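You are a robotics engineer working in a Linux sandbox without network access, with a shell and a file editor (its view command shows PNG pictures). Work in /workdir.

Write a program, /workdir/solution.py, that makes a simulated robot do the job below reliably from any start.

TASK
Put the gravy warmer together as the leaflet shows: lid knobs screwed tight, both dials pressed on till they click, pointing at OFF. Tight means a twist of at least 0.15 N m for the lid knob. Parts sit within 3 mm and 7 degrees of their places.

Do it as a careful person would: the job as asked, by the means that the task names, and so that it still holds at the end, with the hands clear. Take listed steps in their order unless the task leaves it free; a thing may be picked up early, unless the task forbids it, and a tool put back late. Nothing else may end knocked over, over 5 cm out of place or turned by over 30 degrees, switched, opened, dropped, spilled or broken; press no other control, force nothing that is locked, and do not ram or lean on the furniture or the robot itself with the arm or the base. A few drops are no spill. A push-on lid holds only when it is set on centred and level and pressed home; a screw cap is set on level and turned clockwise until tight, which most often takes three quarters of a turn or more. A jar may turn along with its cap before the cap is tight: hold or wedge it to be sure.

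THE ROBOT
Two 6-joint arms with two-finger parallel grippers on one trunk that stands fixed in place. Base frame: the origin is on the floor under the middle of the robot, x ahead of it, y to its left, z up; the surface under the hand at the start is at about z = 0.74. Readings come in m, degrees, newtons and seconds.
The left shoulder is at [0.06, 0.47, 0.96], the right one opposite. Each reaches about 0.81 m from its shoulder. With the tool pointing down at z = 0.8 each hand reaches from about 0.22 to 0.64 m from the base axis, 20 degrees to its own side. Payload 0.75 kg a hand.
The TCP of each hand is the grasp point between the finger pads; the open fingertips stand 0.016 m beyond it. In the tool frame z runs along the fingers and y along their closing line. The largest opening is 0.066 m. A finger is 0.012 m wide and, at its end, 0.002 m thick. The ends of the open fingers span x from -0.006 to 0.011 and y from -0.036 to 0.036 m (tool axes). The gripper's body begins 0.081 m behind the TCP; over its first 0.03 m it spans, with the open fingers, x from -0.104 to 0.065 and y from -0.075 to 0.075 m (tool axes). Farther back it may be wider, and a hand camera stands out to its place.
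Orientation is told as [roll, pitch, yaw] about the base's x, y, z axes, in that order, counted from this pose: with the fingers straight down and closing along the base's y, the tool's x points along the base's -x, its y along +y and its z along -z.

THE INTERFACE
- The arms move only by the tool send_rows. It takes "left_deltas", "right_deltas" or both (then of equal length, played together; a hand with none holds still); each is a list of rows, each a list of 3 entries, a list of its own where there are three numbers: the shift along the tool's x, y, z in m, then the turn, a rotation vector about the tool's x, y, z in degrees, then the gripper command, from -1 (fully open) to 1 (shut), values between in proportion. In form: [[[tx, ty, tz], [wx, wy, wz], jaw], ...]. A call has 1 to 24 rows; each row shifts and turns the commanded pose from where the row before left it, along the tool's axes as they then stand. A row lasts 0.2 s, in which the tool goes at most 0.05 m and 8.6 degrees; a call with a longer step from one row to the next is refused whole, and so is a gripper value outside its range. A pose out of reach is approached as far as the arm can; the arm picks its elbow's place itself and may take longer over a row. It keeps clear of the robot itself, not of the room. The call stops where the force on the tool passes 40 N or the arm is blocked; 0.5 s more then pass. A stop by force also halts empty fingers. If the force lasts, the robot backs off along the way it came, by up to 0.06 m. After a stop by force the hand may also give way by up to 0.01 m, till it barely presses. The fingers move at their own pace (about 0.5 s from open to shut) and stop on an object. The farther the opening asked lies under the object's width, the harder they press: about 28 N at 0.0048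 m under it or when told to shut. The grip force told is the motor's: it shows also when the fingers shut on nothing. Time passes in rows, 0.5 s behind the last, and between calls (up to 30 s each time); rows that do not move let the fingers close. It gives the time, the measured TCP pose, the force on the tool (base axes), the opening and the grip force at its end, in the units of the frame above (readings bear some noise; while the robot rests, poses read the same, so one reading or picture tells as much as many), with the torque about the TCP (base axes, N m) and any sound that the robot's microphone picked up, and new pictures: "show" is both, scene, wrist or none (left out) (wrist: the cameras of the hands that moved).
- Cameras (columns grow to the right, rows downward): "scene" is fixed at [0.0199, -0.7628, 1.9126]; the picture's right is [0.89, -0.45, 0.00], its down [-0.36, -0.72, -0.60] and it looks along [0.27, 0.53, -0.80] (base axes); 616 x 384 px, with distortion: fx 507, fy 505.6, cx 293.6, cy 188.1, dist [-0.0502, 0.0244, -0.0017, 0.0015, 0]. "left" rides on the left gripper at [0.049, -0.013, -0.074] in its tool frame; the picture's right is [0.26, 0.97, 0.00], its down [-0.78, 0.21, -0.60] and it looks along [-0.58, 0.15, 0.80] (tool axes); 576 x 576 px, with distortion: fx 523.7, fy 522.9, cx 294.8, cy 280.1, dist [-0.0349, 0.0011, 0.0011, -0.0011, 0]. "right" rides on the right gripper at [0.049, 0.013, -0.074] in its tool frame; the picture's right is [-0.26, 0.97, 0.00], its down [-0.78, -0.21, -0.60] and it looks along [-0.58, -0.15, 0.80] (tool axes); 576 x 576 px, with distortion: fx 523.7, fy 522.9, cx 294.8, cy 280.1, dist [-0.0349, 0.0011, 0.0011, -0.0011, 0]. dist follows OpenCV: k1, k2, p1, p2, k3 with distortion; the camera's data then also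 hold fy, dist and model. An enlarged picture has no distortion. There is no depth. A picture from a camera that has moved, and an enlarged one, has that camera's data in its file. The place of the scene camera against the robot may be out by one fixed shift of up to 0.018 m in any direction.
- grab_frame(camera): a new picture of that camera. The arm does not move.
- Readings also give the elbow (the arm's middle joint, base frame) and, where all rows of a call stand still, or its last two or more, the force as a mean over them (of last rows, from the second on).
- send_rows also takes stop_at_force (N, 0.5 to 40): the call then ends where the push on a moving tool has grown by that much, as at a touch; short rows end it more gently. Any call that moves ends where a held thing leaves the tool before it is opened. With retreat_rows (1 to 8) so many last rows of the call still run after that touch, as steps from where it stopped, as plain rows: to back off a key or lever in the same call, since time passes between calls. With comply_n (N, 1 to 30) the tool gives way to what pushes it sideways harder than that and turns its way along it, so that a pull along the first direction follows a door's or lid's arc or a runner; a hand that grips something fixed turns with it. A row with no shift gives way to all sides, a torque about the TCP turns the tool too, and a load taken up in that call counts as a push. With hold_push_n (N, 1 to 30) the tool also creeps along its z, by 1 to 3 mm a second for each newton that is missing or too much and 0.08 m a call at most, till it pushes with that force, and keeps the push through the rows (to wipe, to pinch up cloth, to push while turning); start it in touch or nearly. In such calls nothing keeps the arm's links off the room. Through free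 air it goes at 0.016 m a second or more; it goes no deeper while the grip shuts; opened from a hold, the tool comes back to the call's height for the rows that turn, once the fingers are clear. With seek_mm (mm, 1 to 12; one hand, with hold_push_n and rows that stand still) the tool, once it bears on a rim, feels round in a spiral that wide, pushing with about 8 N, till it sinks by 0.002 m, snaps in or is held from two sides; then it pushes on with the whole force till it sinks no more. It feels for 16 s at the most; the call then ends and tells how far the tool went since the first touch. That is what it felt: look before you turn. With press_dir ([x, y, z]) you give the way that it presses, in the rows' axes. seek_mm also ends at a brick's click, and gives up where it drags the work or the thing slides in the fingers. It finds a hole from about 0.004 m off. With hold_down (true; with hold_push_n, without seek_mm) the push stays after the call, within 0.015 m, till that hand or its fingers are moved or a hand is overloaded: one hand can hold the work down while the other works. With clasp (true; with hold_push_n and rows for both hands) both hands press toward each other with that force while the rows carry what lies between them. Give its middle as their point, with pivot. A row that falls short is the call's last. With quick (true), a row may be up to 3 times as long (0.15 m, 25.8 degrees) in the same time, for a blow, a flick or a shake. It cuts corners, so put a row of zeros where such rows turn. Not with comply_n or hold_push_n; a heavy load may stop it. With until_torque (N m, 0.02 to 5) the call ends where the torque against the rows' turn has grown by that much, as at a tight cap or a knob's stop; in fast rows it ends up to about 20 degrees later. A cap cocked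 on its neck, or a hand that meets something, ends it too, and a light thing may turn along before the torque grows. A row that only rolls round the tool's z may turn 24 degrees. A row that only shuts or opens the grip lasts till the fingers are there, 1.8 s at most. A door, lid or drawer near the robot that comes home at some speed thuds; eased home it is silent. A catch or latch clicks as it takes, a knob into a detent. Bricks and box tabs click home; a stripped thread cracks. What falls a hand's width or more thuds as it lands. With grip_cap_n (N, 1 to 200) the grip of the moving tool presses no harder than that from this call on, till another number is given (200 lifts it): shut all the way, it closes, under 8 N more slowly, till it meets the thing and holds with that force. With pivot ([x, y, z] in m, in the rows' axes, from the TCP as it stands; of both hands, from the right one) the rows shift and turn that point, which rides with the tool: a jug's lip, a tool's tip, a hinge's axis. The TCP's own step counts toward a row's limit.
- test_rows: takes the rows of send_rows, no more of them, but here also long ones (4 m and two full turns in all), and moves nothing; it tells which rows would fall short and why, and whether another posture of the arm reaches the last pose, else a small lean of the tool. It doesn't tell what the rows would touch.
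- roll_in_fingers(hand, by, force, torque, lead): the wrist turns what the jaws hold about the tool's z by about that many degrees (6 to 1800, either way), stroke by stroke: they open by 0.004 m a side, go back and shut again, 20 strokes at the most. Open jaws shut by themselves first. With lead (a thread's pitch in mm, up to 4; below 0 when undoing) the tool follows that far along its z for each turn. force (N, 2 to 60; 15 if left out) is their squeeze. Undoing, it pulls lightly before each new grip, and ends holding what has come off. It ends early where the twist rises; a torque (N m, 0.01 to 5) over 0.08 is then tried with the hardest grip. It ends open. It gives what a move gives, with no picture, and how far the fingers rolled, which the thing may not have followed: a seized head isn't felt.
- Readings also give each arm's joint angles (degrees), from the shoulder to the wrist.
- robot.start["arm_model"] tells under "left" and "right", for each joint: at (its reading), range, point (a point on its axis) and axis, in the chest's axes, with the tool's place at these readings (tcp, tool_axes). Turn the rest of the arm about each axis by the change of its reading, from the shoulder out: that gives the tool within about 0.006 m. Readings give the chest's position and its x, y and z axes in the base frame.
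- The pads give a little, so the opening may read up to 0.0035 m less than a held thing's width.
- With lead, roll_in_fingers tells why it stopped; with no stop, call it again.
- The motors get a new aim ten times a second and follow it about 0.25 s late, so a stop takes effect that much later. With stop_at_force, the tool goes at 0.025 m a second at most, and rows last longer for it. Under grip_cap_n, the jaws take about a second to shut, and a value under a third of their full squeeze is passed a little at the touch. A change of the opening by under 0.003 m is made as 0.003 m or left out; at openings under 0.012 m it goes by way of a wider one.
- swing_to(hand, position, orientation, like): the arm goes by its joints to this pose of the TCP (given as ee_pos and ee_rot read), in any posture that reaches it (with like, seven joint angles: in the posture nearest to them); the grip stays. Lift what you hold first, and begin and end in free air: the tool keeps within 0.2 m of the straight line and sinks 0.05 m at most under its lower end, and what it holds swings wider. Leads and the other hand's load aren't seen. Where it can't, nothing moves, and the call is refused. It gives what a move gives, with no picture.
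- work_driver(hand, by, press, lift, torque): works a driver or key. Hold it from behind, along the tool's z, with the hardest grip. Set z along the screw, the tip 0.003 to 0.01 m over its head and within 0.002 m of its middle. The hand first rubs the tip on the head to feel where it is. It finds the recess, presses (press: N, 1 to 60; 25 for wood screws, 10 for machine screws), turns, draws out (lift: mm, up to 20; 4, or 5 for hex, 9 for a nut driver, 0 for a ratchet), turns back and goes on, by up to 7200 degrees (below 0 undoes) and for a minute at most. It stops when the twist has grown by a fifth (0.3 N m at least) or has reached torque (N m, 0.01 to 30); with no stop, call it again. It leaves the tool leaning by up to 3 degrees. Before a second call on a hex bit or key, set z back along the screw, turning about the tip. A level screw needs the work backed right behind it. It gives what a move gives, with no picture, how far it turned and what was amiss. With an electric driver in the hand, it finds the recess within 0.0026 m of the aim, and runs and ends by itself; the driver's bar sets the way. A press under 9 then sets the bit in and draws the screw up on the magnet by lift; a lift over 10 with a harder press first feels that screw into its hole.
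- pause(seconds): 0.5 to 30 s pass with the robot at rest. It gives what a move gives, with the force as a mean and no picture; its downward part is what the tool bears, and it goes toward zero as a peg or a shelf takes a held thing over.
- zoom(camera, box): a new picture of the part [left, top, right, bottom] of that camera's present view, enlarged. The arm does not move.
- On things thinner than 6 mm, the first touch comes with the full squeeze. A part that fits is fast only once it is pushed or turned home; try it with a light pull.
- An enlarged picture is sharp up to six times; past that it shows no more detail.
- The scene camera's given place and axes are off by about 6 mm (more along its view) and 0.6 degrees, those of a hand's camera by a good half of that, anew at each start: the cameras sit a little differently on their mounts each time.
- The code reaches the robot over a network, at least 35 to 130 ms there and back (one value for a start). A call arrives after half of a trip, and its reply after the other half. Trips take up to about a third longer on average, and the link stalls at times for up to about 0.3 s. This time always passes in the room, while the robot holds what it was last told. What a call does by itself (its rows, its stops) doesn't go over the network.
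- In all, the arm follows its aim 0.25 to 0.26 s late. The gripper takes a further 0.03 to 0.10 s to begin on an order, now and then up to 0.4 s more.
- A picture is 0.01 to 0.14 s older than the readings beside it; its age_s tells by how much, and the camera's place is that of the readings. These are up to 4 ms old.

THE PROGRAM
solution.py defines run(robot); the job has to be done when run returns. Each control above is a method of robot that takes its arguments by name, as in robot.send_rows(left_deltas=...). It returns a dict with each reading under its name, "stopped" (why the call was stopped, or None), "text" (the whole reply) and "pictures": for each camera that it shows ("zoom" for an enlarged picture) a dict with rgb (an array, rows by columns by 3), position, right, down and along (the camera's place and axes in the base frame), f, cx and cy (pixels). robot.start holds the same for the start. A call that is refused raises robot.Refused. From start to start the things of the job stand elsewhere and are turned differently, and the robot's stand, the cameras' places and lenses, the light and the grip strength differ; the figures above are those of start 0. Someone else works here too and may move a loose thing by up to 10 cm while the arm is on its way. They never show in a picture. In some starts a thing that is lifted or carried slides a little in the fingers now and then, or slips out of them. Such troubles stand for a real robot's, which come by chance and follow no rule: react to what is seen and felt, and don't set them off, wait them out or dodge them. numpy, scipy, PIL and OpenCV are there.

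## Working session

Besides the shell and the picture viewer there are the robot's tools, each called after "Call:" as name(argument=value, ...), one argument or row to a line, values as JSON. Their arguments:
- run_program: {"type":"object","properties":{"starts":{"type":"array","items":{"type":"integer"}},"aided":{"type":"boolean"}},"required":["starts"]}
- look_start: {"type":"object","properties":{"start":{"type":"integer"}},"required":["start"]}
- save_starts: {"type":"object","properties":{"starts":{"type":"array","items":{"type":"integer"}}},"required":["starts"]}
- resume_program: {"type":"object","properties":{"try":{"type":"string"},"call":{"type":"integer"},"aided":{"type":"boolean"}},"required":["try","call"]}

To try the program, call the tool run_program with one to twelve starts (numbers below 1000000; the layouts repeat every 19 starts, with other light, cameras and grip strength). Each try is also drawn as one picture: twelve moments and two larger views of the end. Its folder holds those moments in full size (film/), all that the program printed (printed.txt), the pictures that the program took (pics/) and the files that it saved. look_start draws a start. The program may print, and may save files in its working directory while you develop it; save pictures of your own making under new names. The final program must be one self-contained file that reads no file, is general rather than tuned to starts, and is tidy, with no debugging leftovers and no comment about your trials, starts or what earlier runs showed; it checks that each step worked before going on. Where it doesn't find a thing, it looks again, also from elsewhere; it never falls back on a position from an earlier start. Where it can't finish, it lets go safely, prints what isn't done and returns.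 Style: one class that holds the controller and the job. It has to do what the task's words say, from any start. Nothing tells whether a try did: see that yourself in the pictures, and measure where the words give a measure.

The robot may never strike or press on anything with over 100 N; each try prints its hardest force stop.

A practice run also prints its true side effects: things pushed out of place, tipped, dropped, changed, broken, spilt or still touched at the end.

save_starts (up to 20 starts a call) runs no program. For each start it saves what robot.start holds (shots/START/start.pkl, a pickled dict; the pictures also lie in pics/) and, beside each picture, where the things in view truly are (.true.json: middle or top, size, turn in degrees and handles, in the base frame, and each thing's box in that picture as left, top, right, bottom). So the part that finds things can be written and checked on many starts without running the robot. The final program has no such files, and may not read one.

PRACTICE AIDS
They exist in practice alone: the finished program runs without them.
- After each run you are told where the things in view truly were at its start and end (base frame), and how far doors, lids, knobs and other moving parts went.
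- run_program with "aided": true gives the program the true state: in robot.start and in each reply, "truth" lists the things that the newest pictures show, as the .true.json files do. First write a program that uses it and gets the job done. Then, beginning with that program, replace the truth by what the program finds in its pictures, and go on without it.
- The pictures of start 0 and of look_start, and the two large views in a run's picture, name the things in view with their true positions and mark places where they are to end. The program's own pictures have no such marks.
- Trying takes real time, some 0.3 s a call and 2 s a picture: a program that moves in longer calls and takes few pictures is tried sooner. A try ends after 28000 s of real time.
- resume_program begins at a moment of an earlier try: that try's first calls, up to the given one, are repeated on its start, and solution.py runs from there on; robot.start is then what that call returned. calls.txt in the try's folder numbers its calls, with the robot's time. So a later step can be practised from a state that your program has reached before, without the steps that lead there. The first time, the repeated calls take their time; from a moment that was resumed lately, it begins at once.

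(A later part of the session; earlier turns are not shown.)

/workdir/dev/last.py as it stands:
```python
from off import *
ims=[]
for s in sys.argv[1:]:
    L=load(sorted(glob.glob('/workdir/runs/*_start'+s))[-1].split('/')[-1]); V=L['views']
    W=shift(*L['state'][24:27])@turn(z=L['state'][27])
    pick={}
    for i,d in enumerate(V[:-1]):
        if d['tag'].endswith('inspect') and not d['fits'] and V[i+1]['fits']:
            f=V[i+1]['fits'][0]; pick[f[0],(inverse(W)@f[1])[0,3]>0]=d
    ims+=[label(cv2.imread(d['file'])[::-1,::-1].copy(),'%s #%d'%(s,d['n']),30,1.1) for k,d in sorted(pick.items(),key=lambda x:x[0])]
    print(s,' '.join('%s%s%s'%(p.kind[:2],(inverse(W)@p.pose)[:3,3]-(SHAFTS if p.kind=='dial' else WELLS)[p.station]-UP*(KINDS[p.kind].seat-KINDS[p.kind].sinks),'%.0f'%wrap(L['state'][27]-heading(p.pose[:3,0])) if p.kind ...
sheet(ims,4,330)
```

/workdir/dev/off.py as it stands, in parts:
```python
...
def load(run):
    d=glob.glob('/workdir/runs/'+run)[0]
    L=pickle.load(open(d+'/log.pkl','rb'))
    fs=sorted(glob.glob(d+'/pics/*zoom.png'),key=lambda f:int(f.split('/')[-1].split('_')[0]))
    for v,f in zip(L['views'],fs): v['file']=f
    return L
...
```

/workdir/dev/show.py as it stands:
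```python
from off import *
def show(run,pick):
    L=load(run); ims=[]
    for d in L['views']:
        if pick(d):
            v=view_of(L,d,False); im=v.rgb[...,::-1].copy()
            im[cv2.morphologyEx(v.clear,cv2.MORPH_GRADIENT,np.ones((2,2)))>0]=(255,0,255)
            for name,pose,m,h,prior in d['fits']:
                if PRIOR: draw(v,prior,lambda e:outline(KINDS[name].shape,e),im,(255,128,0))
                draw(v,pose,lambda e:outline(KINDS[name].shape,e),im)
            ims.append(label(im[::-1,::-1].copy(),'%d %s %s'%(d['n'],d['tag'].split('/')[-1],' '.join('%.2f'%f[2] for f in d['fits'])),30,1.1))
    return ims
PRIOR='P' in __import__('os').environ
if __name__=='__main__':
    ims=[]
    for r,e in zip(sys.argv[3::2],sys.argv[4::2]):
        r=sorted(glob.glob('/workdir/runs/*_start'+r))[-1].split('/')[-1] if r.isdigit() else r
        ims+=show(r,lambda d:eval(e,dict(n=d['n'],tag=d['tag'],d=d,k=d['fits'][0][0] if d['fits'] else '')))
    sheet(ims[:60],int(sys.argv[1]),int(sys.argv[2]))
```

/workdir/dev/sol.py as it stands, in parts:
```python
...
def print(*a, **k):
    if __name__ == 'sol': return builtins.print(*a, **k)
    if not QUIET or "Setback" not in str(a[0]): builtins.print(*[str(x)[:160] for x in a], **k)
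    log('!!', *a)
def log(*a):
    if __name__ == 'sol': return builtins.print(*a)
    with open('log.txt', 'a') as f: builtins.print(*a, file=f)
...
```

Call:
run_program(
  starts=[174,175,178,179,180,187,188,171,177,183,185,189],
)

```text
start 174: the program ran to its end; ended at 1791 s after 1152 calls; force stops 0; side effects: none; picture: runs/030_start174/film.png
truly, at the start (base frame, m): gravy warmer middle [0.466, 0.044, 0.786], turned 155.0 degrees; red crock middle [0.546, 0.289, 0.79], turned -92.0 degrees; crock lid middle [0.317, 0.305, 0.772], turned -142.0 degrees; knob collar middle [0.551, 0.405, 0.757], turned -92.0 degrees; cream crock middle [0.567, -0.187, 0.79], turned 93.0 degrees; crock lid middle [0.402, -0.247, 0.772], turned -90.0 degrees; knob collar middle [0.345, -0.344, 0.757], turned -145.0 degrees; lid knob middle [0.476, 0.408, 0.765], turned -92.0 degrees; heat dial middle [0.415, 0.438, 0.761], turned -150.0 degrees; lid knob middle [0.513, -0.448, 0.753], turned 133.0 degrees; heat dial middle [0.372, -0.422, 0.749], turned -43.0 degrees; right crock board middle [0.48, -0.285, 0.746], turned -90.0 degrees; left crock board middle [0.473, 0.33, 0.746], turned -92.0 degrees
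truly, at the end (base frame, m): gravy warmer middle [0.466, 0.045, 0.786], turned 155.0 degrees; red crock middle [0.524, -0.008, 0.808], turned -98.0 degrees; crock lid middle [0.388, 0.053, 0.858], turned 91.0 degrees; cream crock middle [0.388, 0.054, 0.808], turned 83.0 degrees; crock lid middle [0.526, -0.008, 0.858], turned 177.0 degrees; knob collar middle [0.525, -0.009, 0.865], turned 155.0 degrees; lid knob middle [0.388, 0.053, 0.883], turned 40.0 degrees; heat dial middle [0.564, 0.077, 0.831], turned 155.0 degrees; lid knob middle [0.526, -0.008, 0.883], turned 141.0 degrees; heat dial middle [0.427, 0.139, 0.831], turned 156.0 degrees; blue napkin middle [0.496, -0.59, 0.759], its own corners [[0.532, -0.484, 0.741], [0.586, -0.597, 0.741], [0.408, -0.671, 0.742], [0.48, -0.6, 0.784]], 24% lying open; left crock board middle [0.473, 0.33, 0.746], turned -92.0 degrees; right crock board middle [0.48, -0.285, 0.746], turned -90.0 degrees
The gravy warmer is put together.

start 175: the program ran to its end; ended at 1816 s after 1187 calls; force stops 0; side effects: none; picture: runs/030_start175/film.png
truly, at the start (base frame, m): gravy warmer middle [0.409, 0.07, 0.786], turned -113.0 degrees; red crock middle [0.505, 0.337, 0.79], turned -90.0 degrees; crock lid middle [0.352, 0.337, 0.772], turned -90.0 degrees; knob collar middle [0.523, 0.455, 0.757], turned -30.0 degrees; cream crock middle [0.505, -0.197, 0.79], turned -90.0 degrees; crock lid middle [0.352, -0.197, 0.772], turned -90.0 degrees; knob collar middle [0.548, -0.291, 0.757], turned -159.0 degrees; lid knob middle [0.415, 0.467, 0.765], turned -26.0 degrees; heat dial middle [0.291, 0.511, 0.755], turned 11.0 degrees; lid knob middle [0.504, -0.391, 0.753], turned -136.0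 degrees; heat dial middle [0.38, -0.329, 0.761], turned -102.0 degrees; right crock board middle [0.43, -0.235, 0.746], turned -90.0 degrees; blue napkin middle [0.446, -0.54, 0.759], its own corners [[0.482, -0.435, 0.741], [0.536, -0.547, 0.741], [0.357, -0.621, 0.742], [0.43, -0.55, 0.784]], 24% lying open; left crock board middle [0.43, 0.375, 0.746], turned -90.0 degrees
truly, at the end (base frame, m): gravy warmer middle [0.409, 0.07, 0.786], turned -114.0 degrees; red crock middle [0.462, 0.128, 0.808], turned -119.0 degrees; crock lid middle [0.463, 0.129, 0.858], turned 103.0 degrees; knob collar middle [0.463, 0.128, 0.865], turned 73.0 degrees; cream crock middle [0.401, -0.008, 0.808], turned -93.0 degrees; crock lid middle [0.401, -0.008, 0.858], turned 52.0 degrees; knob collar middle [0.402, -0.008, 0.865], turned 53.0 degrees; lid knob middle [0.463, 0.129, 0.883], turned 122.0 degrees; lid knob middle [0.401, -0.008, 0.883], turned 132.0 degrees; heat dial middle [0.315, 0.029, 0.831], turned -112.0 degrees; blue napkin middle [0.446, -0.54, 0.759], its own corners [[0.482, -0.435, 0.741], [0.536, -0.547, 0.741], [0.357, -0.621, 0.742], [0.43, -0.55, 0.784]], 24% lying open; left crock board middle [0.43, 0.375, 0.746], turned -90.0 degrees; right crock board middle [0.43, -0.235, 0.746], turned -90.0 degrees
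The gravy warmer is put together.

start 178: the program ran to its end; ended at 1850 s after 1151 calls; force stops 0; side effects: none; picture: runs/030_start178/film.png
truly, at the start (base frame, m): gravy warmer middle [0.463, 0.108, 0.786], turned -13.0 degrees; red crock middle [0.555, 0.387, 0.79], turned -90.0 degrees; crock lid middle [0.398, 0.425, 0.772], turned 95.0 degrees; cream crock middle [0.62, -0.202, 0.786], turned 170.0 degrees; crock lid middle [0.355, -0.141, 0.772], turned -48.0 degrees; knob collar middle [0.617, -0.31, 0.745], turned -49.0 degrees; lid knob middle [0.504, 0.529, 0.765], turned -35.0 degrees; lid knob middle [0.419, -0.258, 0.765], turned -151.0 degrees; heat dial middle [0.307, -0.256, 0.761], turned -112.0 degrees; left crock board middle [0.48, 0.425, 0.746], turned -90.0 degrees; right crock board middle [0.445, -0.175, 0.746], turned -92.0 degrees; warmer leaflet middle [0.784, 0.139, 0.873], turned -90.0 degrees
truly, at the end (base frame, m): gravy warmer middle [0.463, 0.108, 0.786], turned -13.0 degrees; red crock middle [0.396, 0.148, 0.808], turned -129.0 degrees; crock lid middle [0.396, 0.15, 0.858], turned -167.0 degrees; cream crock middle [0.542, 0.114, 0.808], turned -139.0 degrees; crock lid middle [0.542, 0.113, 0.858], turned 174.0 degrees; knob collar middle [0.396, 0.15, 0.865], turned 171.0 degrees; lid knob middle [0.542, 0.113, 0.883], turned 146.0 degrees; lid knob middle [0.396, 0.15, 0.883], turned 68.0 degrees; heat dial middle [0.374, 0.057, 0.831], turned -15.0 degrees; blue napkin middle [0.496, -0.49, 0.759], its own corners [[0.532, -0.384, 0.741], [0.586, -0.497, 0.741], [0.408, -0.571, 0.742], [0.48, -0.5, 0.784]], 24% lying open; left crock board middle [0.48, 0.425, 0.746], turned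 -90.0 degrees; right crock board middle [0.445, -0.175, 0.746], turned -92.0 degrees
Setback: the crock is not at the fingers.
Setback: the crock is not where it was.
The gravy warmer is put together.

start 179: the program ran to its end; ended at 1972 s after 1235 calls; force stops 0; side effects: none; picture: runs/030_start179/film.png
truly, at the start (base frame, m): gravy warmer middle [0.542, -0.052, 0.786], turned -89.0 degrees; red crock middle [0.546, 0.238, 0.79], turned -82.0 degrees; crock lid middle [0.335, 0.192, 0.772], turned -56.0 degrees; knob collar middle [0.531, 0.353, 0.757], turned -82.0 degrees; cream crock middle [0.555, -0.297, 0.79], turned -90.0 degrees; crock lid middle [0.402, -0.297, 0.772], turned -90.0 degrees; knob collar middle [0.416, -0.517, 0.745], turned 107.0 degrees; lid knob middle [0.456, 0.343, 0.765], turned -82.0 degrees; heat dial middle [0.282, 0.353, 0.755], turned -92.0 degrees; lid knob middle [0.522, -0.503, 0.753], turned -128.0 degrees; heat dial middle [0.467, -0.425, 0.761], turned -76.0 degrees; right crock board middle [0.48, -0.335, 0.746], turned -90.0 degrees; left crock board middle [0.467, 0.266, 0.746], turned -82.0 degrees; blue napkin middle [0.496, -0.64, 0.759], its own corners [[0.532, -0.535, 0.741], [0.586, -0.647, 0.741], [0.407, -0.721, 0.742], [0.48, -0.65, 0.784]], 24% lying open
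truly, at the end (base frame, m): gravy warmer middle [0.543, -0.051, 0.786], turned -89.0 degrees; red crock middle [0.565, 0.025, 0.808], turned -63.0 degrees; crock lid middle [0.565, 0.023, 0.858], turned -158.0 degrees; knob collar middle [0.566, 0.023, 0.865], turned 160.0 degrees; cream crock middle [0.567, -0.125, 0.808], turned -144.0 degrees; crock lid middle [0.569, -0.126, 0.858], turned 52.0 degrees; knob collar middle [0.569, -0.126, 0.865], turned 41.0 degrees; lid knob middle [0.565, 0.023, 0.883], turned 144.0 degrees; lid knob middle [0.569, -0.126, 0.883], turned 143.0 degrees; heat dial middle [0.474, -0.128, 0.831], turned -90.0 degrees; right crock board middle [0.48, -0.335, 0.746], turned -90.0 degrees; blue napkin middle [0.496, -0.64, 0.759], its own corners [[0.532, -0.535, 0.741], [0.586, -0.647, 0.741], [0.407, -0.721, 0.742], [0.48, -0.65, 0.784]], 24% lying open; left crock board middle [0.467, 0.266, 0.746], turned -82.0 degrees
The gravy warmer is put together.

start 180: the program ran to its end; ended at 1829 s after 1150 calls; force stops 0; side effects: none; picture: runs/030_start180/film.png
truly, at the start (base frame, m): gravy warmer middle [0.446, 0.126, 0.786], turned 169.0 degrees; red crock middle [0.535, 0.357, 0.79], turned -165.0 degrees; crock lid middle [0.345, 0.367, 0.772], turned -138.0 degrees; knob collar middle [0.542, 0.522, 0.757], turned -82.0 degrees; cream crock middle [0.554, -0.145, 0.79], turned -97.0 degrees; crock lid middle [0.376, -0.139, 0.772], turned 7.0 degrees; knob collar middle [0.371, -0.333, 0.745], turned -15.0 degrees; lid knob middle [0.498, 0.515, 0.765], turned 2.0 degrees; heat dial middle [0.396, 0.481, 0.761], turned -52.0 degrees; lid knob middle [0.551, -0.306, 0.753], turned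 -154.0 degrees; heat dial middle [0.386, -0.241, 0.761], turned -27.0 degrees; right crock board middle [0.475, -0.173, 0.746], turned -97.0 degrees; left crock board middle [0.478, 0.435, 0.746], turned -82.0 degrees
truly, at the end (base frame, m): gravy warmer middle [0.446, 0.126, 0.786], turned 169.0 degrees; red crock middle [0.515, 0.088, 0.808], turned -162.0 degrees; crock lid middle [0.369, 0.117, 0.858], turned 88.0 degrees; knob collar middle [0.369, 0.116, 0.865], turned 94.0 degrees; cream crock middle [0.369, 0.117, 0.808], turned -136.0 degrees; crock lid middle [0.515, 0.088, 0.858], turned 170.0 degrees; knob collar middle [0.516, 0.087, 0.865], turned -126.0 degrees; lid knob middle [0.515, 0.088, 0.883], turned -176.0 degrees; heat dial middle [0.385, 0.209, 0.831], turned 170.0 degrees; lid knob middle [0.369, 0.117, 0.883], turned -132.0 degrees; heat dial middle [0.533, 0.181, 0.831], turned 170.0 degrees; left crock board middle [0.478, 0.435, 0.746], turned -82.0 degrees; blue napkin middle [0.496, -0.49, 0.759], its own corners [[0.532, -0.385, 0.741], [0.586, -0.497, 0.741], [0.407, -0.571, 0.742], [0.48, -0.5, 0.784]], 24% lying open; right crock board middle [0.475, -0.173, 0.746], turned -97.0 degrees
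The gravy warmer is put together.

start 187: the program ran to its end; ended at 2095 s after 1344 calls; force stops 0; side effects: none; picture: runs/030_start187/film.png
truly, at the start (base frame, m): gravy warmer middle [0.528, 0.052, 0.786], turned 0.0 degrees; red crock middle [0.611, 0.297, 0.79], turned -83.0 degrees; crock lid middle [0.459, 0.277, 0.772], turned -83.0 degrees; knob collar middle [0.581, 0.42, 0.757], turned -23.0 degrees; cream crock middle [0.59, -0.218, 0.79], turned -96.0 degrees; crock lid middle [0.395, -0.198, 0.772], turned -153.0 degrees; knob collar middle [0.616, -0.446, 0.745], turned 84.0 degrees; lid knob middle [0.522, 0.402, 0.765], turned -83.0 degrees; heat dial middle [0.403, 0.361, 0.761], turned -77.0 degrees; lid knob middle [0.528, -0.35, 0.765], turned 152.0 degrees; heat dial middle [0.334, -0.352, 0.749], turned 175.0 degrees; right crock board middle [0.511, -0.248, 0.746], turned -96.0 degrees; left crock board middle [0.532, 0.325, 0.746], turned -83.0 degrees
truly, at the end (base frame, m): gravy warmer middle [0.528, 0.052, 0.786], turned 0.0 degrees; red crock middle [0.453, 0.076, 0.808], turned -117.0 degrees; crock lid middle [0.604, 0.076, 0.858], turned 160.0 degrees; knob collar middle [0.605, 0.075, 0.865], turned -143.0 degrees; cream crock middle [0.604, 0.076, 0.808], turned -115.0 degrees; crock lid middle [0.454, 0.076, 0.858], turned 45.0 degrees; knob collar middle [0.453, 0.076, 0.865], turned 52.0 degrees; lid knob middle [0.604, 0.076, 0.883], turned 139.0 degrees; heat dial middle [0.453, -0.018, 0.831], turned 2.0 degrees; lid knob middle [0.454, 0.076, 0.883], turned 97.0 degrees; heat dial middle [0.603, -0.017, 0.831], turned -1.0 degrees; blue napkin middle [0.546, -0.59, 0.759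], its own corners [[0.582, -0.484, 0.741], [0.636, -0.597, 0.741], [0.458, -0.671, 0.742], [0.53, -0.6, 0.784]], 24% lying open; left crock board middle [0.532, 0.325, 0.746], turned -83.0 degrees; right crock board middle [0.511, -0.248, 0.746], turned -96.0 degrees
Setback: the crock does not show in the fingers.
The gravy warmer is put together.

start 188: the program ran to its end; ended at 1943 s after 1295 calls; force stops 0; side effects: none; picture: runs/030_start188/film.png
truly, at the start (base frame, m): gravy warmer middle [0.53, -0.003, 0.786], turned -93.0 degrees; red crock middle [0.559, 0.296, 0.79], turned -97.0 degrees; crock lid middle [0.407, 0.315, 0.772], turned -97.0 degrees; knob collar middle [0.573, 0.411, 0.757], turned -97.0 degrees; cream crock middle [0.555, -0.247, 0.79], turned -90.0 degrees; crock lid middle [0.334, -0.267, 0.772], turned 57.0 degrees; knob collar middle [0.72, -0.293, 0.745], turned 48.0 degrees; lid knob middle [0.499, 0.42, 0.765], turned -97.0 degrees; heat dial middle [0.451, 0.448, 0.761], turned 179.0 degrees; lid knob middle [0.429, -0.433, 0.753], turned -24.0 degrees; heat dial middle [0.336, -0.404, 0.756], turned -148.0 degrees; right crock board middle [0.48, -0.285, 0.746], turned -90.0 degrees; left crock board middle [0.489, 0.343, 0.746], turned -97.0 degrees
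truly, at the end (base frame, m): gravy warmer middle [0.53, -0.003, 0.786], turned -93.0 degrees; red crock middle [0.557, 0.071, 0.808], turned -95.0 degrees; crock lid middle [0.558, 0.071, 0.858], turned 42.0 degrees; knob collar middle [0.557, 0.071, 0.865], turned 32.0 degrees; cream crock middle [0.551, -0.079, 0.808], turned -120.0 degrees; crock lid middle [0.551, -0.079, 0.858], turned -139.0 degrees; knob collar middle [0.551, -0.079, 0.865], turned -69.0 degrees; lid knob middle [0.558, 0.071, 0.883], turned 12.0 degrees; heat dial middle [0.463, 0.076, 0.831], turned -91.0 degrees; lid knob middle [0.551, -0.079, 0.883], turned -90.0 degrees; heat dial middle [0.456, -0.074, 0.831], turned -91.0 degrees; blue napkin middle [0.496, -0.59, 0.759], its own corners [[0.532, -0.484, 0.741], [0.586, -0.597, 0.741], [0.408, -0.671, 0.742], [0.48, -0.6, 0.784]], 24% lying open; left crock board middle [0.489, 0.343, 0.746], turned -97.0 degrees; right crock board middle [0.48, -0.285, 0.746], turned -90.0 degrees
The gravy warmer is put together.

start 171: the program ran to its end; ended at 1838 s after 1141 calls; force stops 0; side effects: none; picture: runs/030_start171/film.png
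truly, at the start (base frame, m): gravy warmer middle [0.463, -0.012, 0.786], turned -16.0 degrees; red crock middle [0.565, 0.296, 0.79], turned -94.0 degrees; crock lid middle [0.352, 0.32, 0.772], turned -120.0 degrees; knob collar middle [0.574, 0.429, 0.757], turned 109.0 degrees; cream crock middle [0.555, -0.247, 0.79], turned -90.0 degrees; crock lid middle [0.402, -0.247, 0.772], turned -90.0 degrees; knob collar middle [0.62, -0.341, 0.757], turned -37.0 degrees; lid knob middle [0.497, 0.416, 0.765], turned -94.0 degrees; heat dial middle [0.385, 0.473, 0.749], turned 70.0 degrees; lid knob middle [0.509, -0.374, 0.765], turned -54.0 degrees; heat dial middle [0.42, -0.44, 0.749], turned -100.0 degrees; right crock board middle [0.48, -0.285, 0.746], turned -90.0 degrees; left crock board middle [0.492, 0.339, 0.746], turned -94.0 degrees
truly, at the end (base frame, m): gravy warmer middle [0.463, -0.013, 0.786], turned -16.0 degrees; red crock middle [0.397, 0.03, 0.808], turned -150.0 degrees; crock lid middle [0.398, 0.03, 0.858], turned 87.0 degrees; knob collar middle [0.541, -0.009, 0.865], turned -75.0 degrees; cream crock middle [0.542, -0.011, 0.808], turned -45.0 degrees; crock lid middle [0.541, -0.009, 0.858], turned 24.0 degrees; knob collar middle [0.398, 0.03, 0.865], turned 169.0 degrees; lid knob middle [0.398, 0.03, 0.883], turned 61.0 degrees; lid knob middle [0.541, -0.009, 0.883], turned -178.0 degrees; blue napkin middle [0.496, -0.59, 0.759], its own corners [[0.532, -0.485, 0.741], [0.586, -0.597, 0.741], [0.407, -0.671, 0.742], [0.48, -0.6, 0.784]], 24% lying open; left crock board middle [0.492, 0.339, 0.746], turned -94.0 degrees; right crock board middle [0.48, -0.285, 0.746], turned -90.0 degrees
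The gravy warmer is put together.

start 177: the program ran to its end; ended at 1842 s after 1172 calls; force stops 0; side effects: none; picture: runs/030_start177/film.png
truly, at the start (base frame, m): gravy warmer middle [0.523, -0.066, 0.786], turned 13.0 degrees; red crock middle [0.599, 0.243, 0.79], turned -94.0 degrees; crock lid middle [0.446, 0.175, 0.772], turned 19.0 degrees; knob collar middle [0.62, 0.344, 0.757], turned 61.0 degrees; cream crock middle [0.605, -0.297, 0.79], turned -90.0 degrees; crock lid middle [0.452, -0.297, 0.772], turned -90.0 degrees; knob collar middle [0.729, -0.356, 0.745], turned -165.0 degrees; lid knob middle [0.558, 0.362, 0.765], turned 173.0 degrees; heat dial middle [0.424, 0.3, 0.761], turned -77.0 degrees; lid knob middle [0.62, -0.477, 0.753], turned -159.0 degrees; heat dial middle [0.426, -0.438, 0.761], turned -52.0 degrees; left crock board middle [0.526, 0.286, 0.746], turned -94.0 degrees; right crock board middle [0.53, -0.335, 0.746], turned -90.0 degrees
truly, at the end (base frame, m): gravy warmer middle [0.523, -0.066, 0.786], turned 13.0 degrees; red crock middle [0.445, -0.059, 0.808], turned -107.0 degrees; crock lid middle [0.445, -0.059, 0.858], turned -98.0 degrees; knob collar middle [0.445, -0.059, 0.865], turned -167.0 degrees; cream crock middle [0.59, -0.026, 0.808], turned -120.0 degrees; crock lid middle [0.591, -0.025, 0.858], turned 79.0 degrees; knob collar middle [0.59, -0.025, 0.865], turned 107.0 degrees; lid knob middle [0.445, -0.059, 0.883], turned 24.0 degrees; heat dial middle [0.465, -0.151, 0.831], turned 13.0 degrees; lid knob middle [0.591, -0.025, 0.883], turned 141.0 degrees; heat dial middle [0.611, -0.118, 0.831], turned 13.0 degrees; right crock board middle [0.53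, -0.335, 0.746], turned -90.0 degrees; left crock board middle [0.526, 0.286, 0.746], turned -94.0 degrees; blue napkin middle [0.546, -0.64, 0.759], its own corners [[0.582, -0.535, 0.741], [0.636, -0.647, 0.741], [0.457, -0.721, 0.742], [0.53, -0.65, 0.784]], 24% lying open
The gravy warmer is put together.

start 183: the program ran to its end; ended at 1740 s after 1092 calls; force stops 0; side effects: none; picture: runs/030_start183/film.png
truly, at the start (base frame, m): gravy warmer middle [0.417, -0.013, 0.786], turned -83.0 degrees; red crock middle [0.564, 0.341, 0.786], turned 46.0 degrees; crock lid middle [0.311, 0.244, 0.772], turned -88.0 degrees; knob collar middle [0.434, 0.366, 0.757], turned -166.0 degrees; cream crock middle [0.452, -0.282, 0.79], turned -91.0 degrees; crock lid middle [0.299, -0.28, 0.772], turned -91.0 degrees; knob collar middle [0.331, -0.472, 0.745], turned -176.0 degrees; lid knob middle [0.386, 0.362, 0.765], turned -88.0 degrees; heat dial middle [0.325, 0.402, 0.756], turned -9.0 degrees; lid knob middle [0.48, -0.48, 0.753], turned -173.0 degrees; heat dial middle [0.317, -0.393, 0.761], turned 44.0 degrees; right crock board middle [0.377, -0.319, 0.746], turned -91.0 degrees; left crock board middle [0.388, 0.284, 0.746], turned -88.0 degrees; warmer leaflet middle [0.688, -0.049, 0.873], turned -80.0 degrees
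truly, at the end (base frame, m): gravy warmer middle [0.417, -0.013, 0.786], turned -83.0 degrees; red crock middle [0.433, 0.064, 0.808], turned -4.0 degrees; crock lid middle [0.433, 0.063, 0.858], turned 140.0 degrees; knob collar middle [0.433, 0.063, 0.865], turned -92.0 degrees; cream crock middle [0.449, -0.085, 0.808], turned -109.0 degrees; crock lid middle [0.451, -0.084, 0.858], turned 18.0 degrees; knob collar middle [0.45, -0.084, 0.865], turned 70.0 degrees; lid knob middle [0.433, 0.063, 0.883], turned 97.0 degrees; heat dial middle [0.339, 0.052, 0.831], turned -84.0 degrees; lid knob middle [0.451, -0.084, 0.883], turned 83.0 degrees; heat dial middle [0.357, -0.096, 0.831], turned -82.0 degrees; right crock board middle [0.377, -0.319, 0.746], turned -91.0 degrees; blue napkin middle [0.396, -0.64, 0.759], its own corners [[0.432, -0.535, 0.741], [0.486, -0.647, 0.741], [0.307, -0.721, 0.742], [0.38, -0.65, 0.784]], 24% lying open; left crock board middle [0.388, 0.284, 0.746], turned -88.0 degrees
The gravy warmer is put together.

start 185: the program ran to its end; ended at 1900 s after 1267 calls; force stops 0; side effects: none; picture: runs/030_start185/film.png
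truly, at the start (base frame, m): gravy warmer middle [0.557, 0.067, 0.786], turned -110.0 degrees; red crock middle [0.609, 0.338, 0.79], turned -89.0 degrees; crock lid middle [0.448, 0.348, 0.772], turned -87.0 degrees; cream crock middle [0.611, -0.226, 0.79], turned -90.0 degrees; crock lid middle [0.405, -0.231, 0.772], turned 119.0 degrees; knob collar middle [0.466, -0.351, 0.757], turned -13.0 degrees; lid knob middle [0.52, 0.467, 0.765], turned -87.0 degrees; heat dial middle [0.375, 0.485, 0.761], turned 148.0 degrees; lid knob middle [0.496, -0.41, 0.753], turned 176.0 degrees; heat dial middle [0.417, -0.357, 0.761], turned 134.0 degrees; right crock board middle [0.536, -0.264, 0.746], turned -90.0 degrees; left crock board middle [0.524, 0.389, 0.746], turned -87.0 degrees
truly, at the end (base frame, m): gravy warmer middle [0.557, 0.067, 0.786], turned -110.0 degrees; red crock middle [0.604, 0.13, 0.808], turned -115.0 degrees; crock lid middle [0.605, 0.13, 0.858], turned 141.0 degrees; knob collar middle [0.605, 0.131, 0.865], turned -159.0 degrees; cream crock middle [0.554, -0.012, 0.808], turned -112.0 degrees; crock lid middle [0.555, -0.011, 0.858], turned 47.0 degrees; knob collar middle [0.555, -0.011, 0.865], turned -67.0 degrees; lid knob middle [0.605, 0.13, 0.883], turned 110.0 degrees; heat dial middle [0.516, 0.161, 0.831], turned -110.0 degrees; lid knob middle [0.555, -0.011, 0.883], turned 121.0 degrees; heat dial middle [0.466, 0.02, 0.831], turned -110.0 degrees; left crock board middle [0.524, 0.389, 0.746], turned -87.0 degrees; blue napkin middle [0.546, -0.54, 0.759], its own corners [[0.582, -0.435, 0.741], [0.636, -0.547, 0.741], [0.457, -0.621, 0.742], [0.53, -0.55, 0.784]], 24% lying open; right crock board middle [0.536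, -0.264, 0.746], turned -90.0 degrees
The gravy warmer is put together.

start 189: the program ran to its end; ended at 1935 s after 1221 calls; force stops 0; side effects: none; picture: runs/030_start189/film.png
truly, at the start (base frame, m): gravy warmer middle [0.483, 0.015, 0.786], turned -172.0 degrees; red crock middle [0.563, 0.25, 0.79], turned 82.0 degrees; crock lid middle [0.39, 0.25, 0.772], turned -91.0 degrees; knob collar middle [0.546, 0.363, 0.757], turned -91.0 degrees; cream crock middle [0.559, -0.291, 0.79], turned -91.0 degrees; crock lid middle [0.406, -0.29, 0.772], turned -91.0 degrees; knob collar middle [0.547, -0.495, 0.745], turned 164.0 degrees; lid knob middle [0.465, 0.356, 0.765], turned 117.0 degrees; heat dial middle [0.309, 0.371, 0.755], turned 47.0 degrees; lid knob middle [0.479, -0.494, 0.753], turned 109.0 degrees; heat dial middle [0.353, -0.479, 0.749], turned 48.0 degrees; left crock board middle [0.469, 0.286, 0.746], turned -91.0 degrees; right crock board middle [0.484, -0.328, 0.746], turned -91.0 degrees
truly, at the end (base frame, m): gravy warmer middle [0.481, -0.036, 0.786], turned -171.0 degrees; red crock middle [0.559, -0.048, 0.808], turned -20.0 degrees; crock lid middle [0.411, -0.071, 0.858], turned 32.0 degrees; knob collar middle [0.56, -0.049, 0.865], turned 86.0 degrees; cream crock middle [0.41, -0.07, 0.808], turned -72.0 degrees; crock lid middle [0.56, -0.048, 0.858], turned 24.0 degrees; knob collar middle [0.41, -0.072, 0.865], turned 112.0 degrees; lid knob middle [0.411, -0.071, 0.883], turned -33.0 degrees; heat dial middle [0.544, 0.044, 0.831], turned -171.0 degrees; lid knob middle [0.56, -0.048, 0.883], turned 13.0 degrees; heat dial middle [0.396, 0.022, 0.831], turned -171.0 degrees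; right crock board middle [0.484, -0.328, 0.746], turned -91.0 degrees; blue napkin middle [0.496, -0.64, 0.759], its own corners [[0.532, -0.535, 0.741], [0.586, -0.647, 0.741], [0.407, -0.721, 0.742], [0.48, -0.65, 0.784]], 24% lying open; left crock board middle [0.469, 0.286, 0.746], turned -91.0 degrees
The gravy warmer is put together.
```

```bash
cd /workdir && python3 dev/near.py 030; python3 dev/last.py 174 175 178 179 171; grep -n "learn" runs/030_start189/log.txt | awk '{print}' | grep -v "True" | head; grep -n -B12 -A14 "Setback" runs/030_start187/log.txt | cut -c1-160
```

```text
171 [('inspect', '24#877'), ('wind', '21#788'), ('press_home', '21#249')] settle [(4, 1095), (5, 1063)] weak []  P. P. P: P: P. P. P. P. P. P. ['19', '14'] learnF 1
174 [('wind', '22#733'), ('notice', '20#45'), ('start_thread', '19#604')] settle [(4, 793), (6, 1099)] weak []  P. P. P: P: P. P. P. P. P. P. ['14', '14'] learnF 1
175 [('start_thread', '25#571'), ('wind', '23#729'), ('notice', '23#95')] settle [(6, 1057), (8, 1044)] weak []  P. P. P: P: P. P. P. P. P. P. ['14', '19'] learnF 1
177 [('place', '26#136'), ('notice', '24#44'), ('press_home', '23#187')] settle [(4, 232), (5, 339)] weak []  P. P. P: P: P. P. P. P. P. P. ['19', '14'] learnF 1
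178 [('start_thread', '23#903'), ('put_down', '21#367'), ('notice', '21#96')] settle [(4, 458), (5, 926)] weak []  P. P. D P: P: P. P. P. P. P. P. ['14', '14'] learnF 2
179 [('wind', '27#667'), ('place', '27#493'), ('second_sight', '23#321')] settle [(8, 671), (9, 1065)] weak []  D P. P. P: P: P. P. P. P. P. P. ['19', '19'] learnF 1
180 [('place', '25#639'), ('start_thread', '25#889'), ('press_home', '25#221')] settle [(5, 838), (6, 1089)] weak []  D P. P. P: P: P. P. D P. P. P. P. ['14', '14'] learnF 1
183 [('start_thread', '23#846'), ('press_home', '23#280'), ('place', '23#499')] settle [(5, 374), (6, 1046)] weak []  P. P. P: P: P. P. P. P. P. P. ['19', '19'] learnF 1
185 [('start_thread', '25#605'), ('wind', '24#840'), ('notice', '23#92')] settle [(5, 1211), (6, 1186)] weak []  P. P. P: P: P. P. P. P. P. P. ['14', '19'] learnF 1
187 [('press_home', '33#207'), ('wind', '26#1205'), ('point_at_off', '24#161')] settle [(8, 1108), (8, 1125)] weak []  P. P. D P: D P: P: P. P. P. P. P. P. ['24', '14'] learnF 1
188 [('press_home', '24#190'), ('wind', '23#990'), ('pick', '22#490')] settle [(7, 896), (7, 1171)] weak ['di0.62#227', 'li0.51#459']  P. P. P: P: P. P. P. P. P. P. ['19', '19'] learnF 1
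189 [('second_sight', '26#302'), ('place', '24#296'), ('press_home', '23#187')] settle [(5, 865), (5, 1192)] weak ['li0.50#439']  P. P. P: P: P. P. P. P. D P. P. ['14', '14'] learnF 2
174 di[ 0.1 -0.3 -0.1]1 di[-0.1 -0.1 -1.6]0 cr[-0.2 -1.4 -0.2] cr[-0.6 -0.2 -0.4] li[-0.4  0.1 -0.8] li[-0.1 -0.7 -0.4] co[-0.7  0.2 -1.6] co[-1.  -0.5 -1.1] kn[-1.   0.2 -1.7] kn[-1.6 -1.6 -1.4]
175 di[-0.2  0.1 -0.4]-1 di[ 0.2  0.2 -0.2]-2 cr[ 0.2  1.6 -0.4] cr[-1.1 -0.7  0.2] li[-0.4  1.1 -0.1] li[-0.4 -0.4 -0.3] co[-0.3  1.6 -1. ] co[-1.   0.5 -0.8] kn[-0.4  2.2 -1.5] kn[-1.1  0.  -1.2]
178 di[ 0.3 -0.   0. ]-0 di[ 0.3  0.1 -0.7]1 cr[-0.   0.6 -0.3] cr[0.8 1.  0.5] li[-0.4  1.3 -0.9] li[ 0.2 -0.2  0. ] co[ 0.5 -0.3 -0.4] co[-0.7  1.5 -0.8] kn[ 1.1 -0.3 -1. ] kn[ 0.1  1.5 -1.6]
179 di[-0.2 -0.   0.2]-0 di[-0.1  0.  -0.6]1 cr[0.3 1.5 0.1] cr[-0.8 -0.4  0. ] li[ 0.7  0.2 -0.3] li[-0.1  0.2 -0.6] co[ 1.4  1.3 -0.8] co[ 0.4  0.4 -0.7] kn[ 1.2  1.2 -1.1] kn[-0.5  1.3 -1.7]
171 di[-0.2  0.2 -0.3]0 di[-0.2  0.1  0.2]1 cr[-0.2 -0.2  0.2] cr[ 0.5 -0.7  0.8] li[-0.  -0.4  0.1] li[-0.7 -0.3  0.1] co[-0.8  0.  -0.2] co[ 0.5 -0.8 -0.5] kn[ 1.2 -0.5 -1.3] kn[-0.   0.9 -0.8]
4:16    learn False 0.00/0 [0. 0. 0. 0.]
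7:22   learn False 0.06/242 [0. 0. 0. 0.]
207-361    closed 10.4
208-363    m crock 0.67/126  d [-3.9  2.  -2.2] tilt 4.3 w [-32.2  23.5  63.9] 
209-363   > place left t=526
210-367    m crock 0.67/126  d [-0.1 -0.  -0.1] tilt 0.6 w [73.5 24.1 33.6] 
211-368    glide [-1.3  0.4 -2.8] F [ 3. -3.  2.] e64
212-368    > second_sight left t=533
213-371     learn True 0.85/294 [ 0.7  0.6 -0.  -0. ]
214-373     m crock 0.51/240  d [ 7.5  3.7 -5.3] tilt 0.2 w [80.3 26.5 12.3] 
215-375    glide [-1.8  1.7 -5.2] F [ 18. -14.  -5.] e65
216-377    settle 2 [-2.5  2.3 -4.2] [-0.2 -0.1 -2. ]
217-378    glide [-1.2  0.4  1.1] F [-2.  2.  8.] e66
218-380    m crock 0.21/147 FAIL d [0. 0. 0.] tilt 0.4 w [73.4 23.2 -4.3] 
219:!! Setback: the crock does not show in the fingers.
220-380  > recover t=548
221-383   > put_down left t=556
222-388    m crock 0.64/137  d [-8.5 -1.3  4.2] tilt 2.5 w [-36.4  21.8  35.1] 
223-389    glide [-1.6 -0.2  2.1] F [-1. -1.  6.] e93
224-392    glide [-0.6 -0.3 -0.2] F [10. -8. -2.] e95
225-394  > search crock1 t=575
226-394  > install crock1 t=575
227-394   > inspect left crock1 t=575
228-397    learn True 0.88/125 [-0.4 -0.5 -0.  -0. ]
229-398    m crock 0.60/338  d [ 1.5  0.5 -1.2] tilt 0.1 w [-24.4  22.9   0.2] 
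230-398   route crock 1 cost 2.2 left lean 25 direct 1.2s
231-398   > inspect left t=579
232-401    learn True 0.90/138 [-0.3  0.2 -0.  -0. ]
233-401   > examine left crock1 t=583
```

View /workdir/v/a.png

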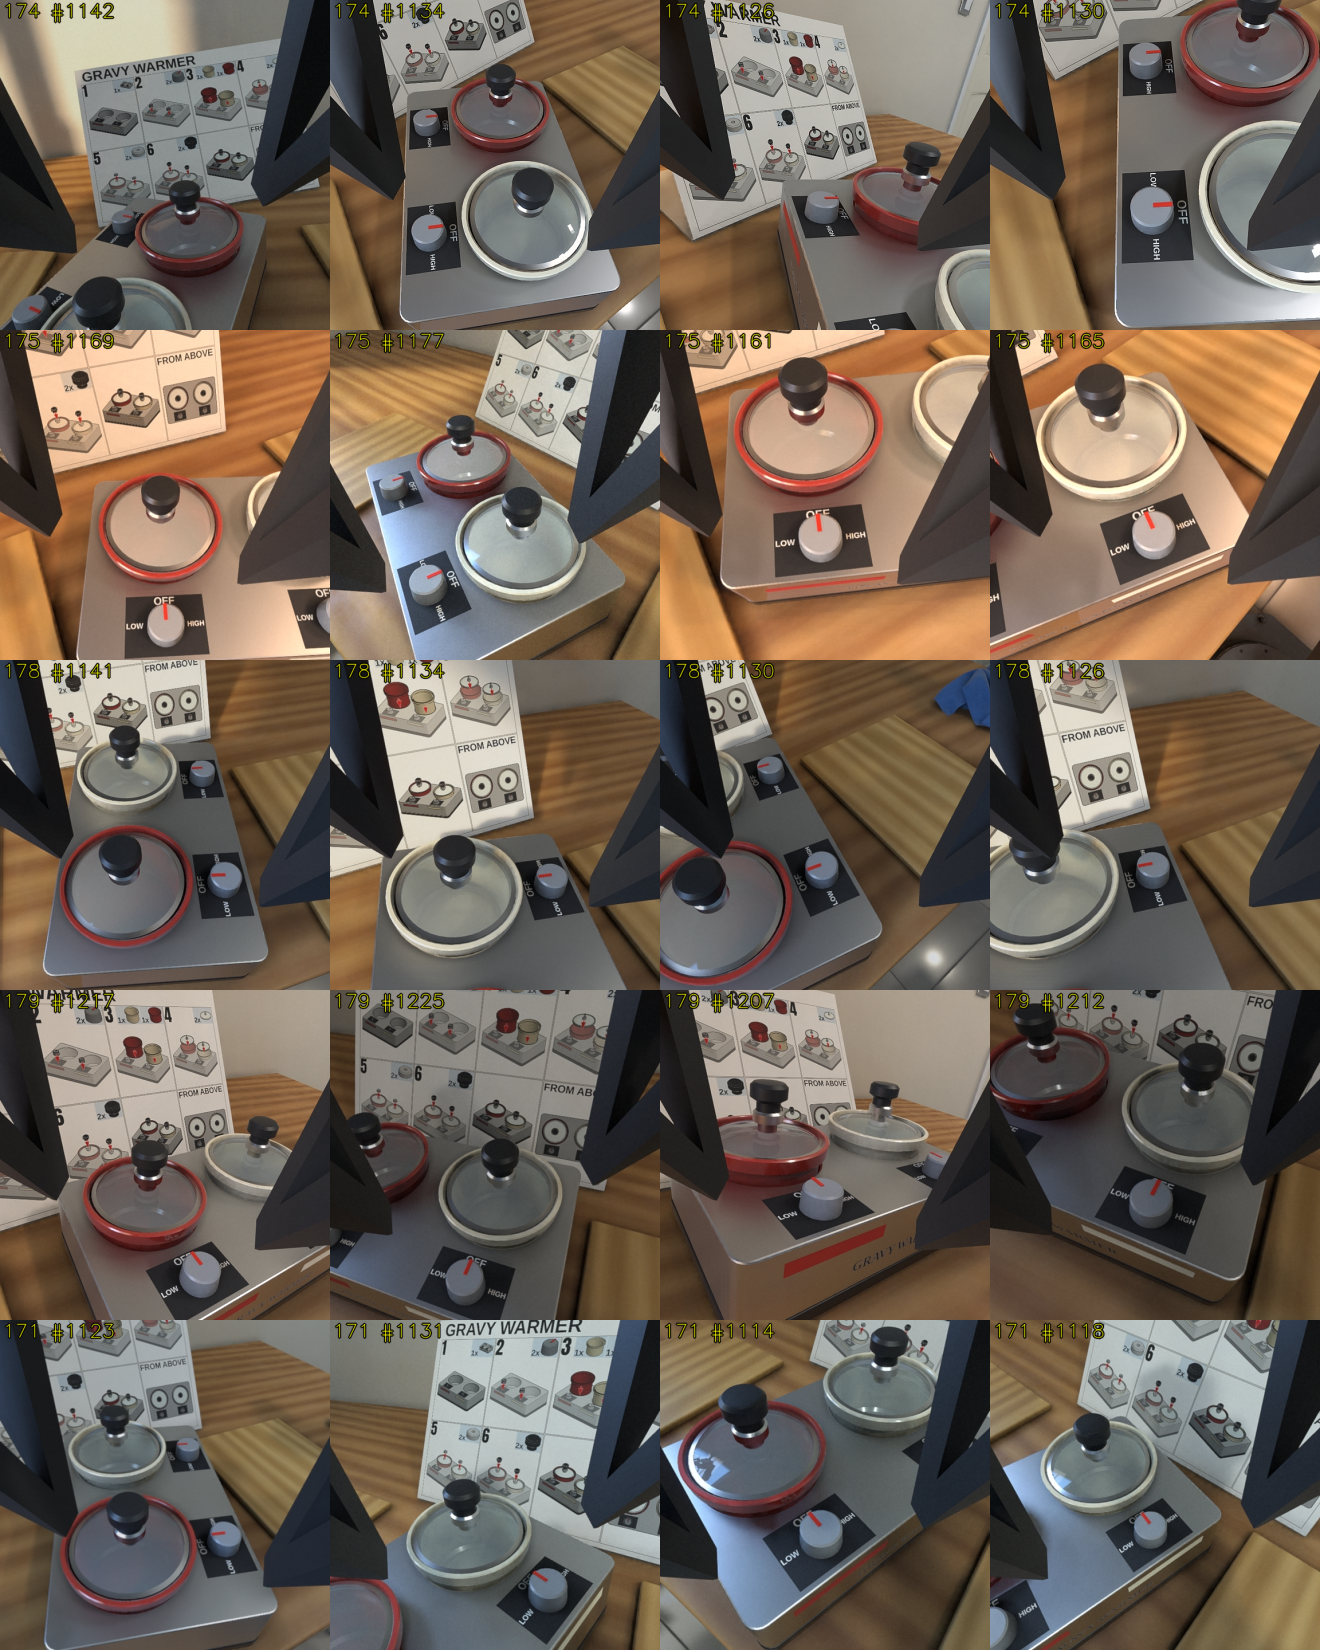

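```bash
cd /workdir && head -16 runs/030_start189/log.txt | cut -c1-150; python3 - <<'E'
import sys; sys.path.insert(0,'dev')
from off import *
for r in sorted(glob.glob('runs/030_*')):
    L=pickle.load(open(r+'/log.pkl','rb'))
    print(r[-3:],[(len(p.twists),np.round(np.array(p.twists[-3:])-np.median(p.twists[:5]),2).tolist()) for p in L['parts'] if p.kind=='knob'],[ (e['n'],str(e['heard'])[:22]) for e in L['log'] if e.get('heard')])
L=pickle.load(open('runs/030_start189/log.pkl','rb'))
print(min(min(e[a+'_ee_pos'][2] for a in ('left','right')) for e in L['log'][:24] if 'left_ee_pos' in e))
E
P=1 python3 dev/show.py 3 500 187 "n in (367,371,372,373,379,380)"; dev/lg 187 340 364; dev/lg 187 401 440
```

```text
0  > survey t=0
13   learn True 0.99/183 [0. 0. 0. 0.]
13   > find_warmer left t=19
16    learn False 0.00/0 [0. 0. 0. 0.]
16    learn True 0.80/359 [  0.5 -15.8   0.    0.9]
19   learn True 0.91/371 [ 0.1 -2.8  0.  -0.6]
22   learn False 0.06/242 [0. 0. 0. 0.]
22   learn True 0.88/261 [0.  0.1 0.  0. ]
25   learn True 0.97/260 [0.8 0.2 0.  0.2]
28   learn True 0.93/275 [ 0.  -0.1  0.   0. ]
31   learn True 0.97/258 [ 0.1 -0.   0.   0. ]
34   learn True 0.87/319 [ 0.1 -0.  -0.   0. ]
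36   > notice left t=54
38    identify [378.8 251.2 780. ] ('lid', '0.69', array([393.9, 244.4, 752.6]), 0)
39    identify [311. 365. 757.] ('dial', '0.90', array([317.8, 365.7, 747.3]), 30)
41   > notice left t=61
171 [(13, [0.27, 0.32, 0.24]), (23, [0.29, 0.28, 0.28])] [(184, 'snap'), (249, 'snap')]
174 [(13, [0.37, 0.19, 0.36]), (18, [0.31, 0.31, 0.33])] [(189, 'snap'), (279, 'snap')]
175 [(13, [0.35, 0.34, 0.34]), (13, [0.48, 0.42, 0.53])] [(160, 'snap'), (253, 'snap')]
177 [(13, [0.3, 0.41, 0.3]), (26, [0.19, 0.18, 0.27])] [(187, 'snap'), (292, 'snap')]
178 [(15, [0.28, 0.32, 0.32]), (14, [0.23, 0.28, 0.27])] [(197, 'snap'), (289, 'snap')]
179 [(20, [0.28, 0.3, 0.4]), (15, [0.41, 0.31, 0.41])] [(210, 'snap'), (274, 'snap')]
180 [(14, [0.36, 0.41, 0.32]), (13, [0.18, 0.3, 0.38])] [(221, 'snap'), (285, 'snap')]
183 [(13, [0.29, 0.37, 0.21]), (13, [0.42, 0.37, 0.27])] [(188, 'snap'), (280, 'snap')]
185 [(18, [0.36, 0.28, 0.37]), (22, [0.22, 0.34, 0.24])] [(182, 'snap'), (271, 'snap')]
187 [(18, [0.28, 0.31, 0.32]), (13, [0.26, 0.33, 0.3])] [(207, 'snap'), (298, 'snap')]
188 [(16, [0.23, 0.37, 0.33]), (16, [0.25, 0.34, 0.35])] [(190, 'snap'), (283, 'snap')]
189 [(13, [0.26, 0.31, 0.29]), (17, [0.24, 0.33, 0.35])] [(187, 'snap'), (256, 'snap')]
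0.8962
340    glide [1. -0.6 1.4] F [12. 12. -2.] e70
342   > examine right crock1 t=490
345    m crock 0.59/405  d [-2.7 0.7 -0.8] tilt 0.2 w [-26.4 24.1 0.4] 
345   route crock 1 cost 2.2 left lean 25 direct 0.4s
345   > inspect left t=495
349    learn True 0.88/136 [-0.9 0.6 -0. 0.2]
349   > examine left crock1 t=505
352    m crock 0.71/430  d [1.5 -1.4 0.] tilt 0.2 w [-24.9 22.8 0.4] 
352   > pick left crock1 t=509
358    m crock 0.70/284  d [-0.1 -1.2 0.1] tilt 0.5 w [-24.8 21.8 0.6] 
359    settle 0 [-0. 0.1 -0.1] [-0. 0.1 -0.1]
361    closed 10.4
363    m crock 0.67/126  d [-3.9 2. -2.2] tilt 4.3 w [-32.2 23.5 63.9] 
363   > place left t=526
401    learn True 0.90/138 [-0.3 0.2 -0. -0.]
401   > examine left crock1 t=583
404    m crock 0.70/428  d [1.1 -0.4 0.1] tilt 0.1 w [-23.4 22.6 0.3] 
404   > pick left crock1 t=588
410    m crock 0.70/241  d [0.7 1. -0.2] tilt 0.2 w [-22.8 23.5 0.1] 
412    settle 1 [1. -1. 0.6] [0.7 -0.9 0.3]
414    closed 10.6
416    m crock 0.58/172  d [1.2 1.5 -3.1] tilt 3.8 w [-21.3 28.2 63.3] 
416   > place left t=605
420    m crock 0.60/172  d [0.2 0. -0.2] tilt 0.8 w [74.8 25.7 32.1] 
421    glide [-0.6 0.1 -2.5] F [3. -2. 2.] e65
421    > second_sight left t=612
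424     learn True 0.85/297 [0.6 0.4 -0. 0.]
425     m crock 0.58/334  d [-1.5 0. 0.7] tilt 0.6 w [71.9 22.9 18.8] 
427    glide [-1.8 1. -6.4] F [-7. 5. -1.] e66
431    settle 4 [-2.2 1.4 -5.4] [0.4 0.7 -1.5]
432    glide [-0.6 1.5 -4.] F [5. -3. 2.] e67
433    m crock 0.66/164  d [1.7 0.3 -0.6] tilt 0.2 w [75.7 24.8 -9.7] 
434    glide [-0.6 0.4 -2.8] F [6. -4. 3.] e70
435    m crock 0.62/163  d [0.6 -0.1 1.1] tilt 1.0 w [75.4 23.1 -48.8] 
440   > inspect left crock1 t=640
```

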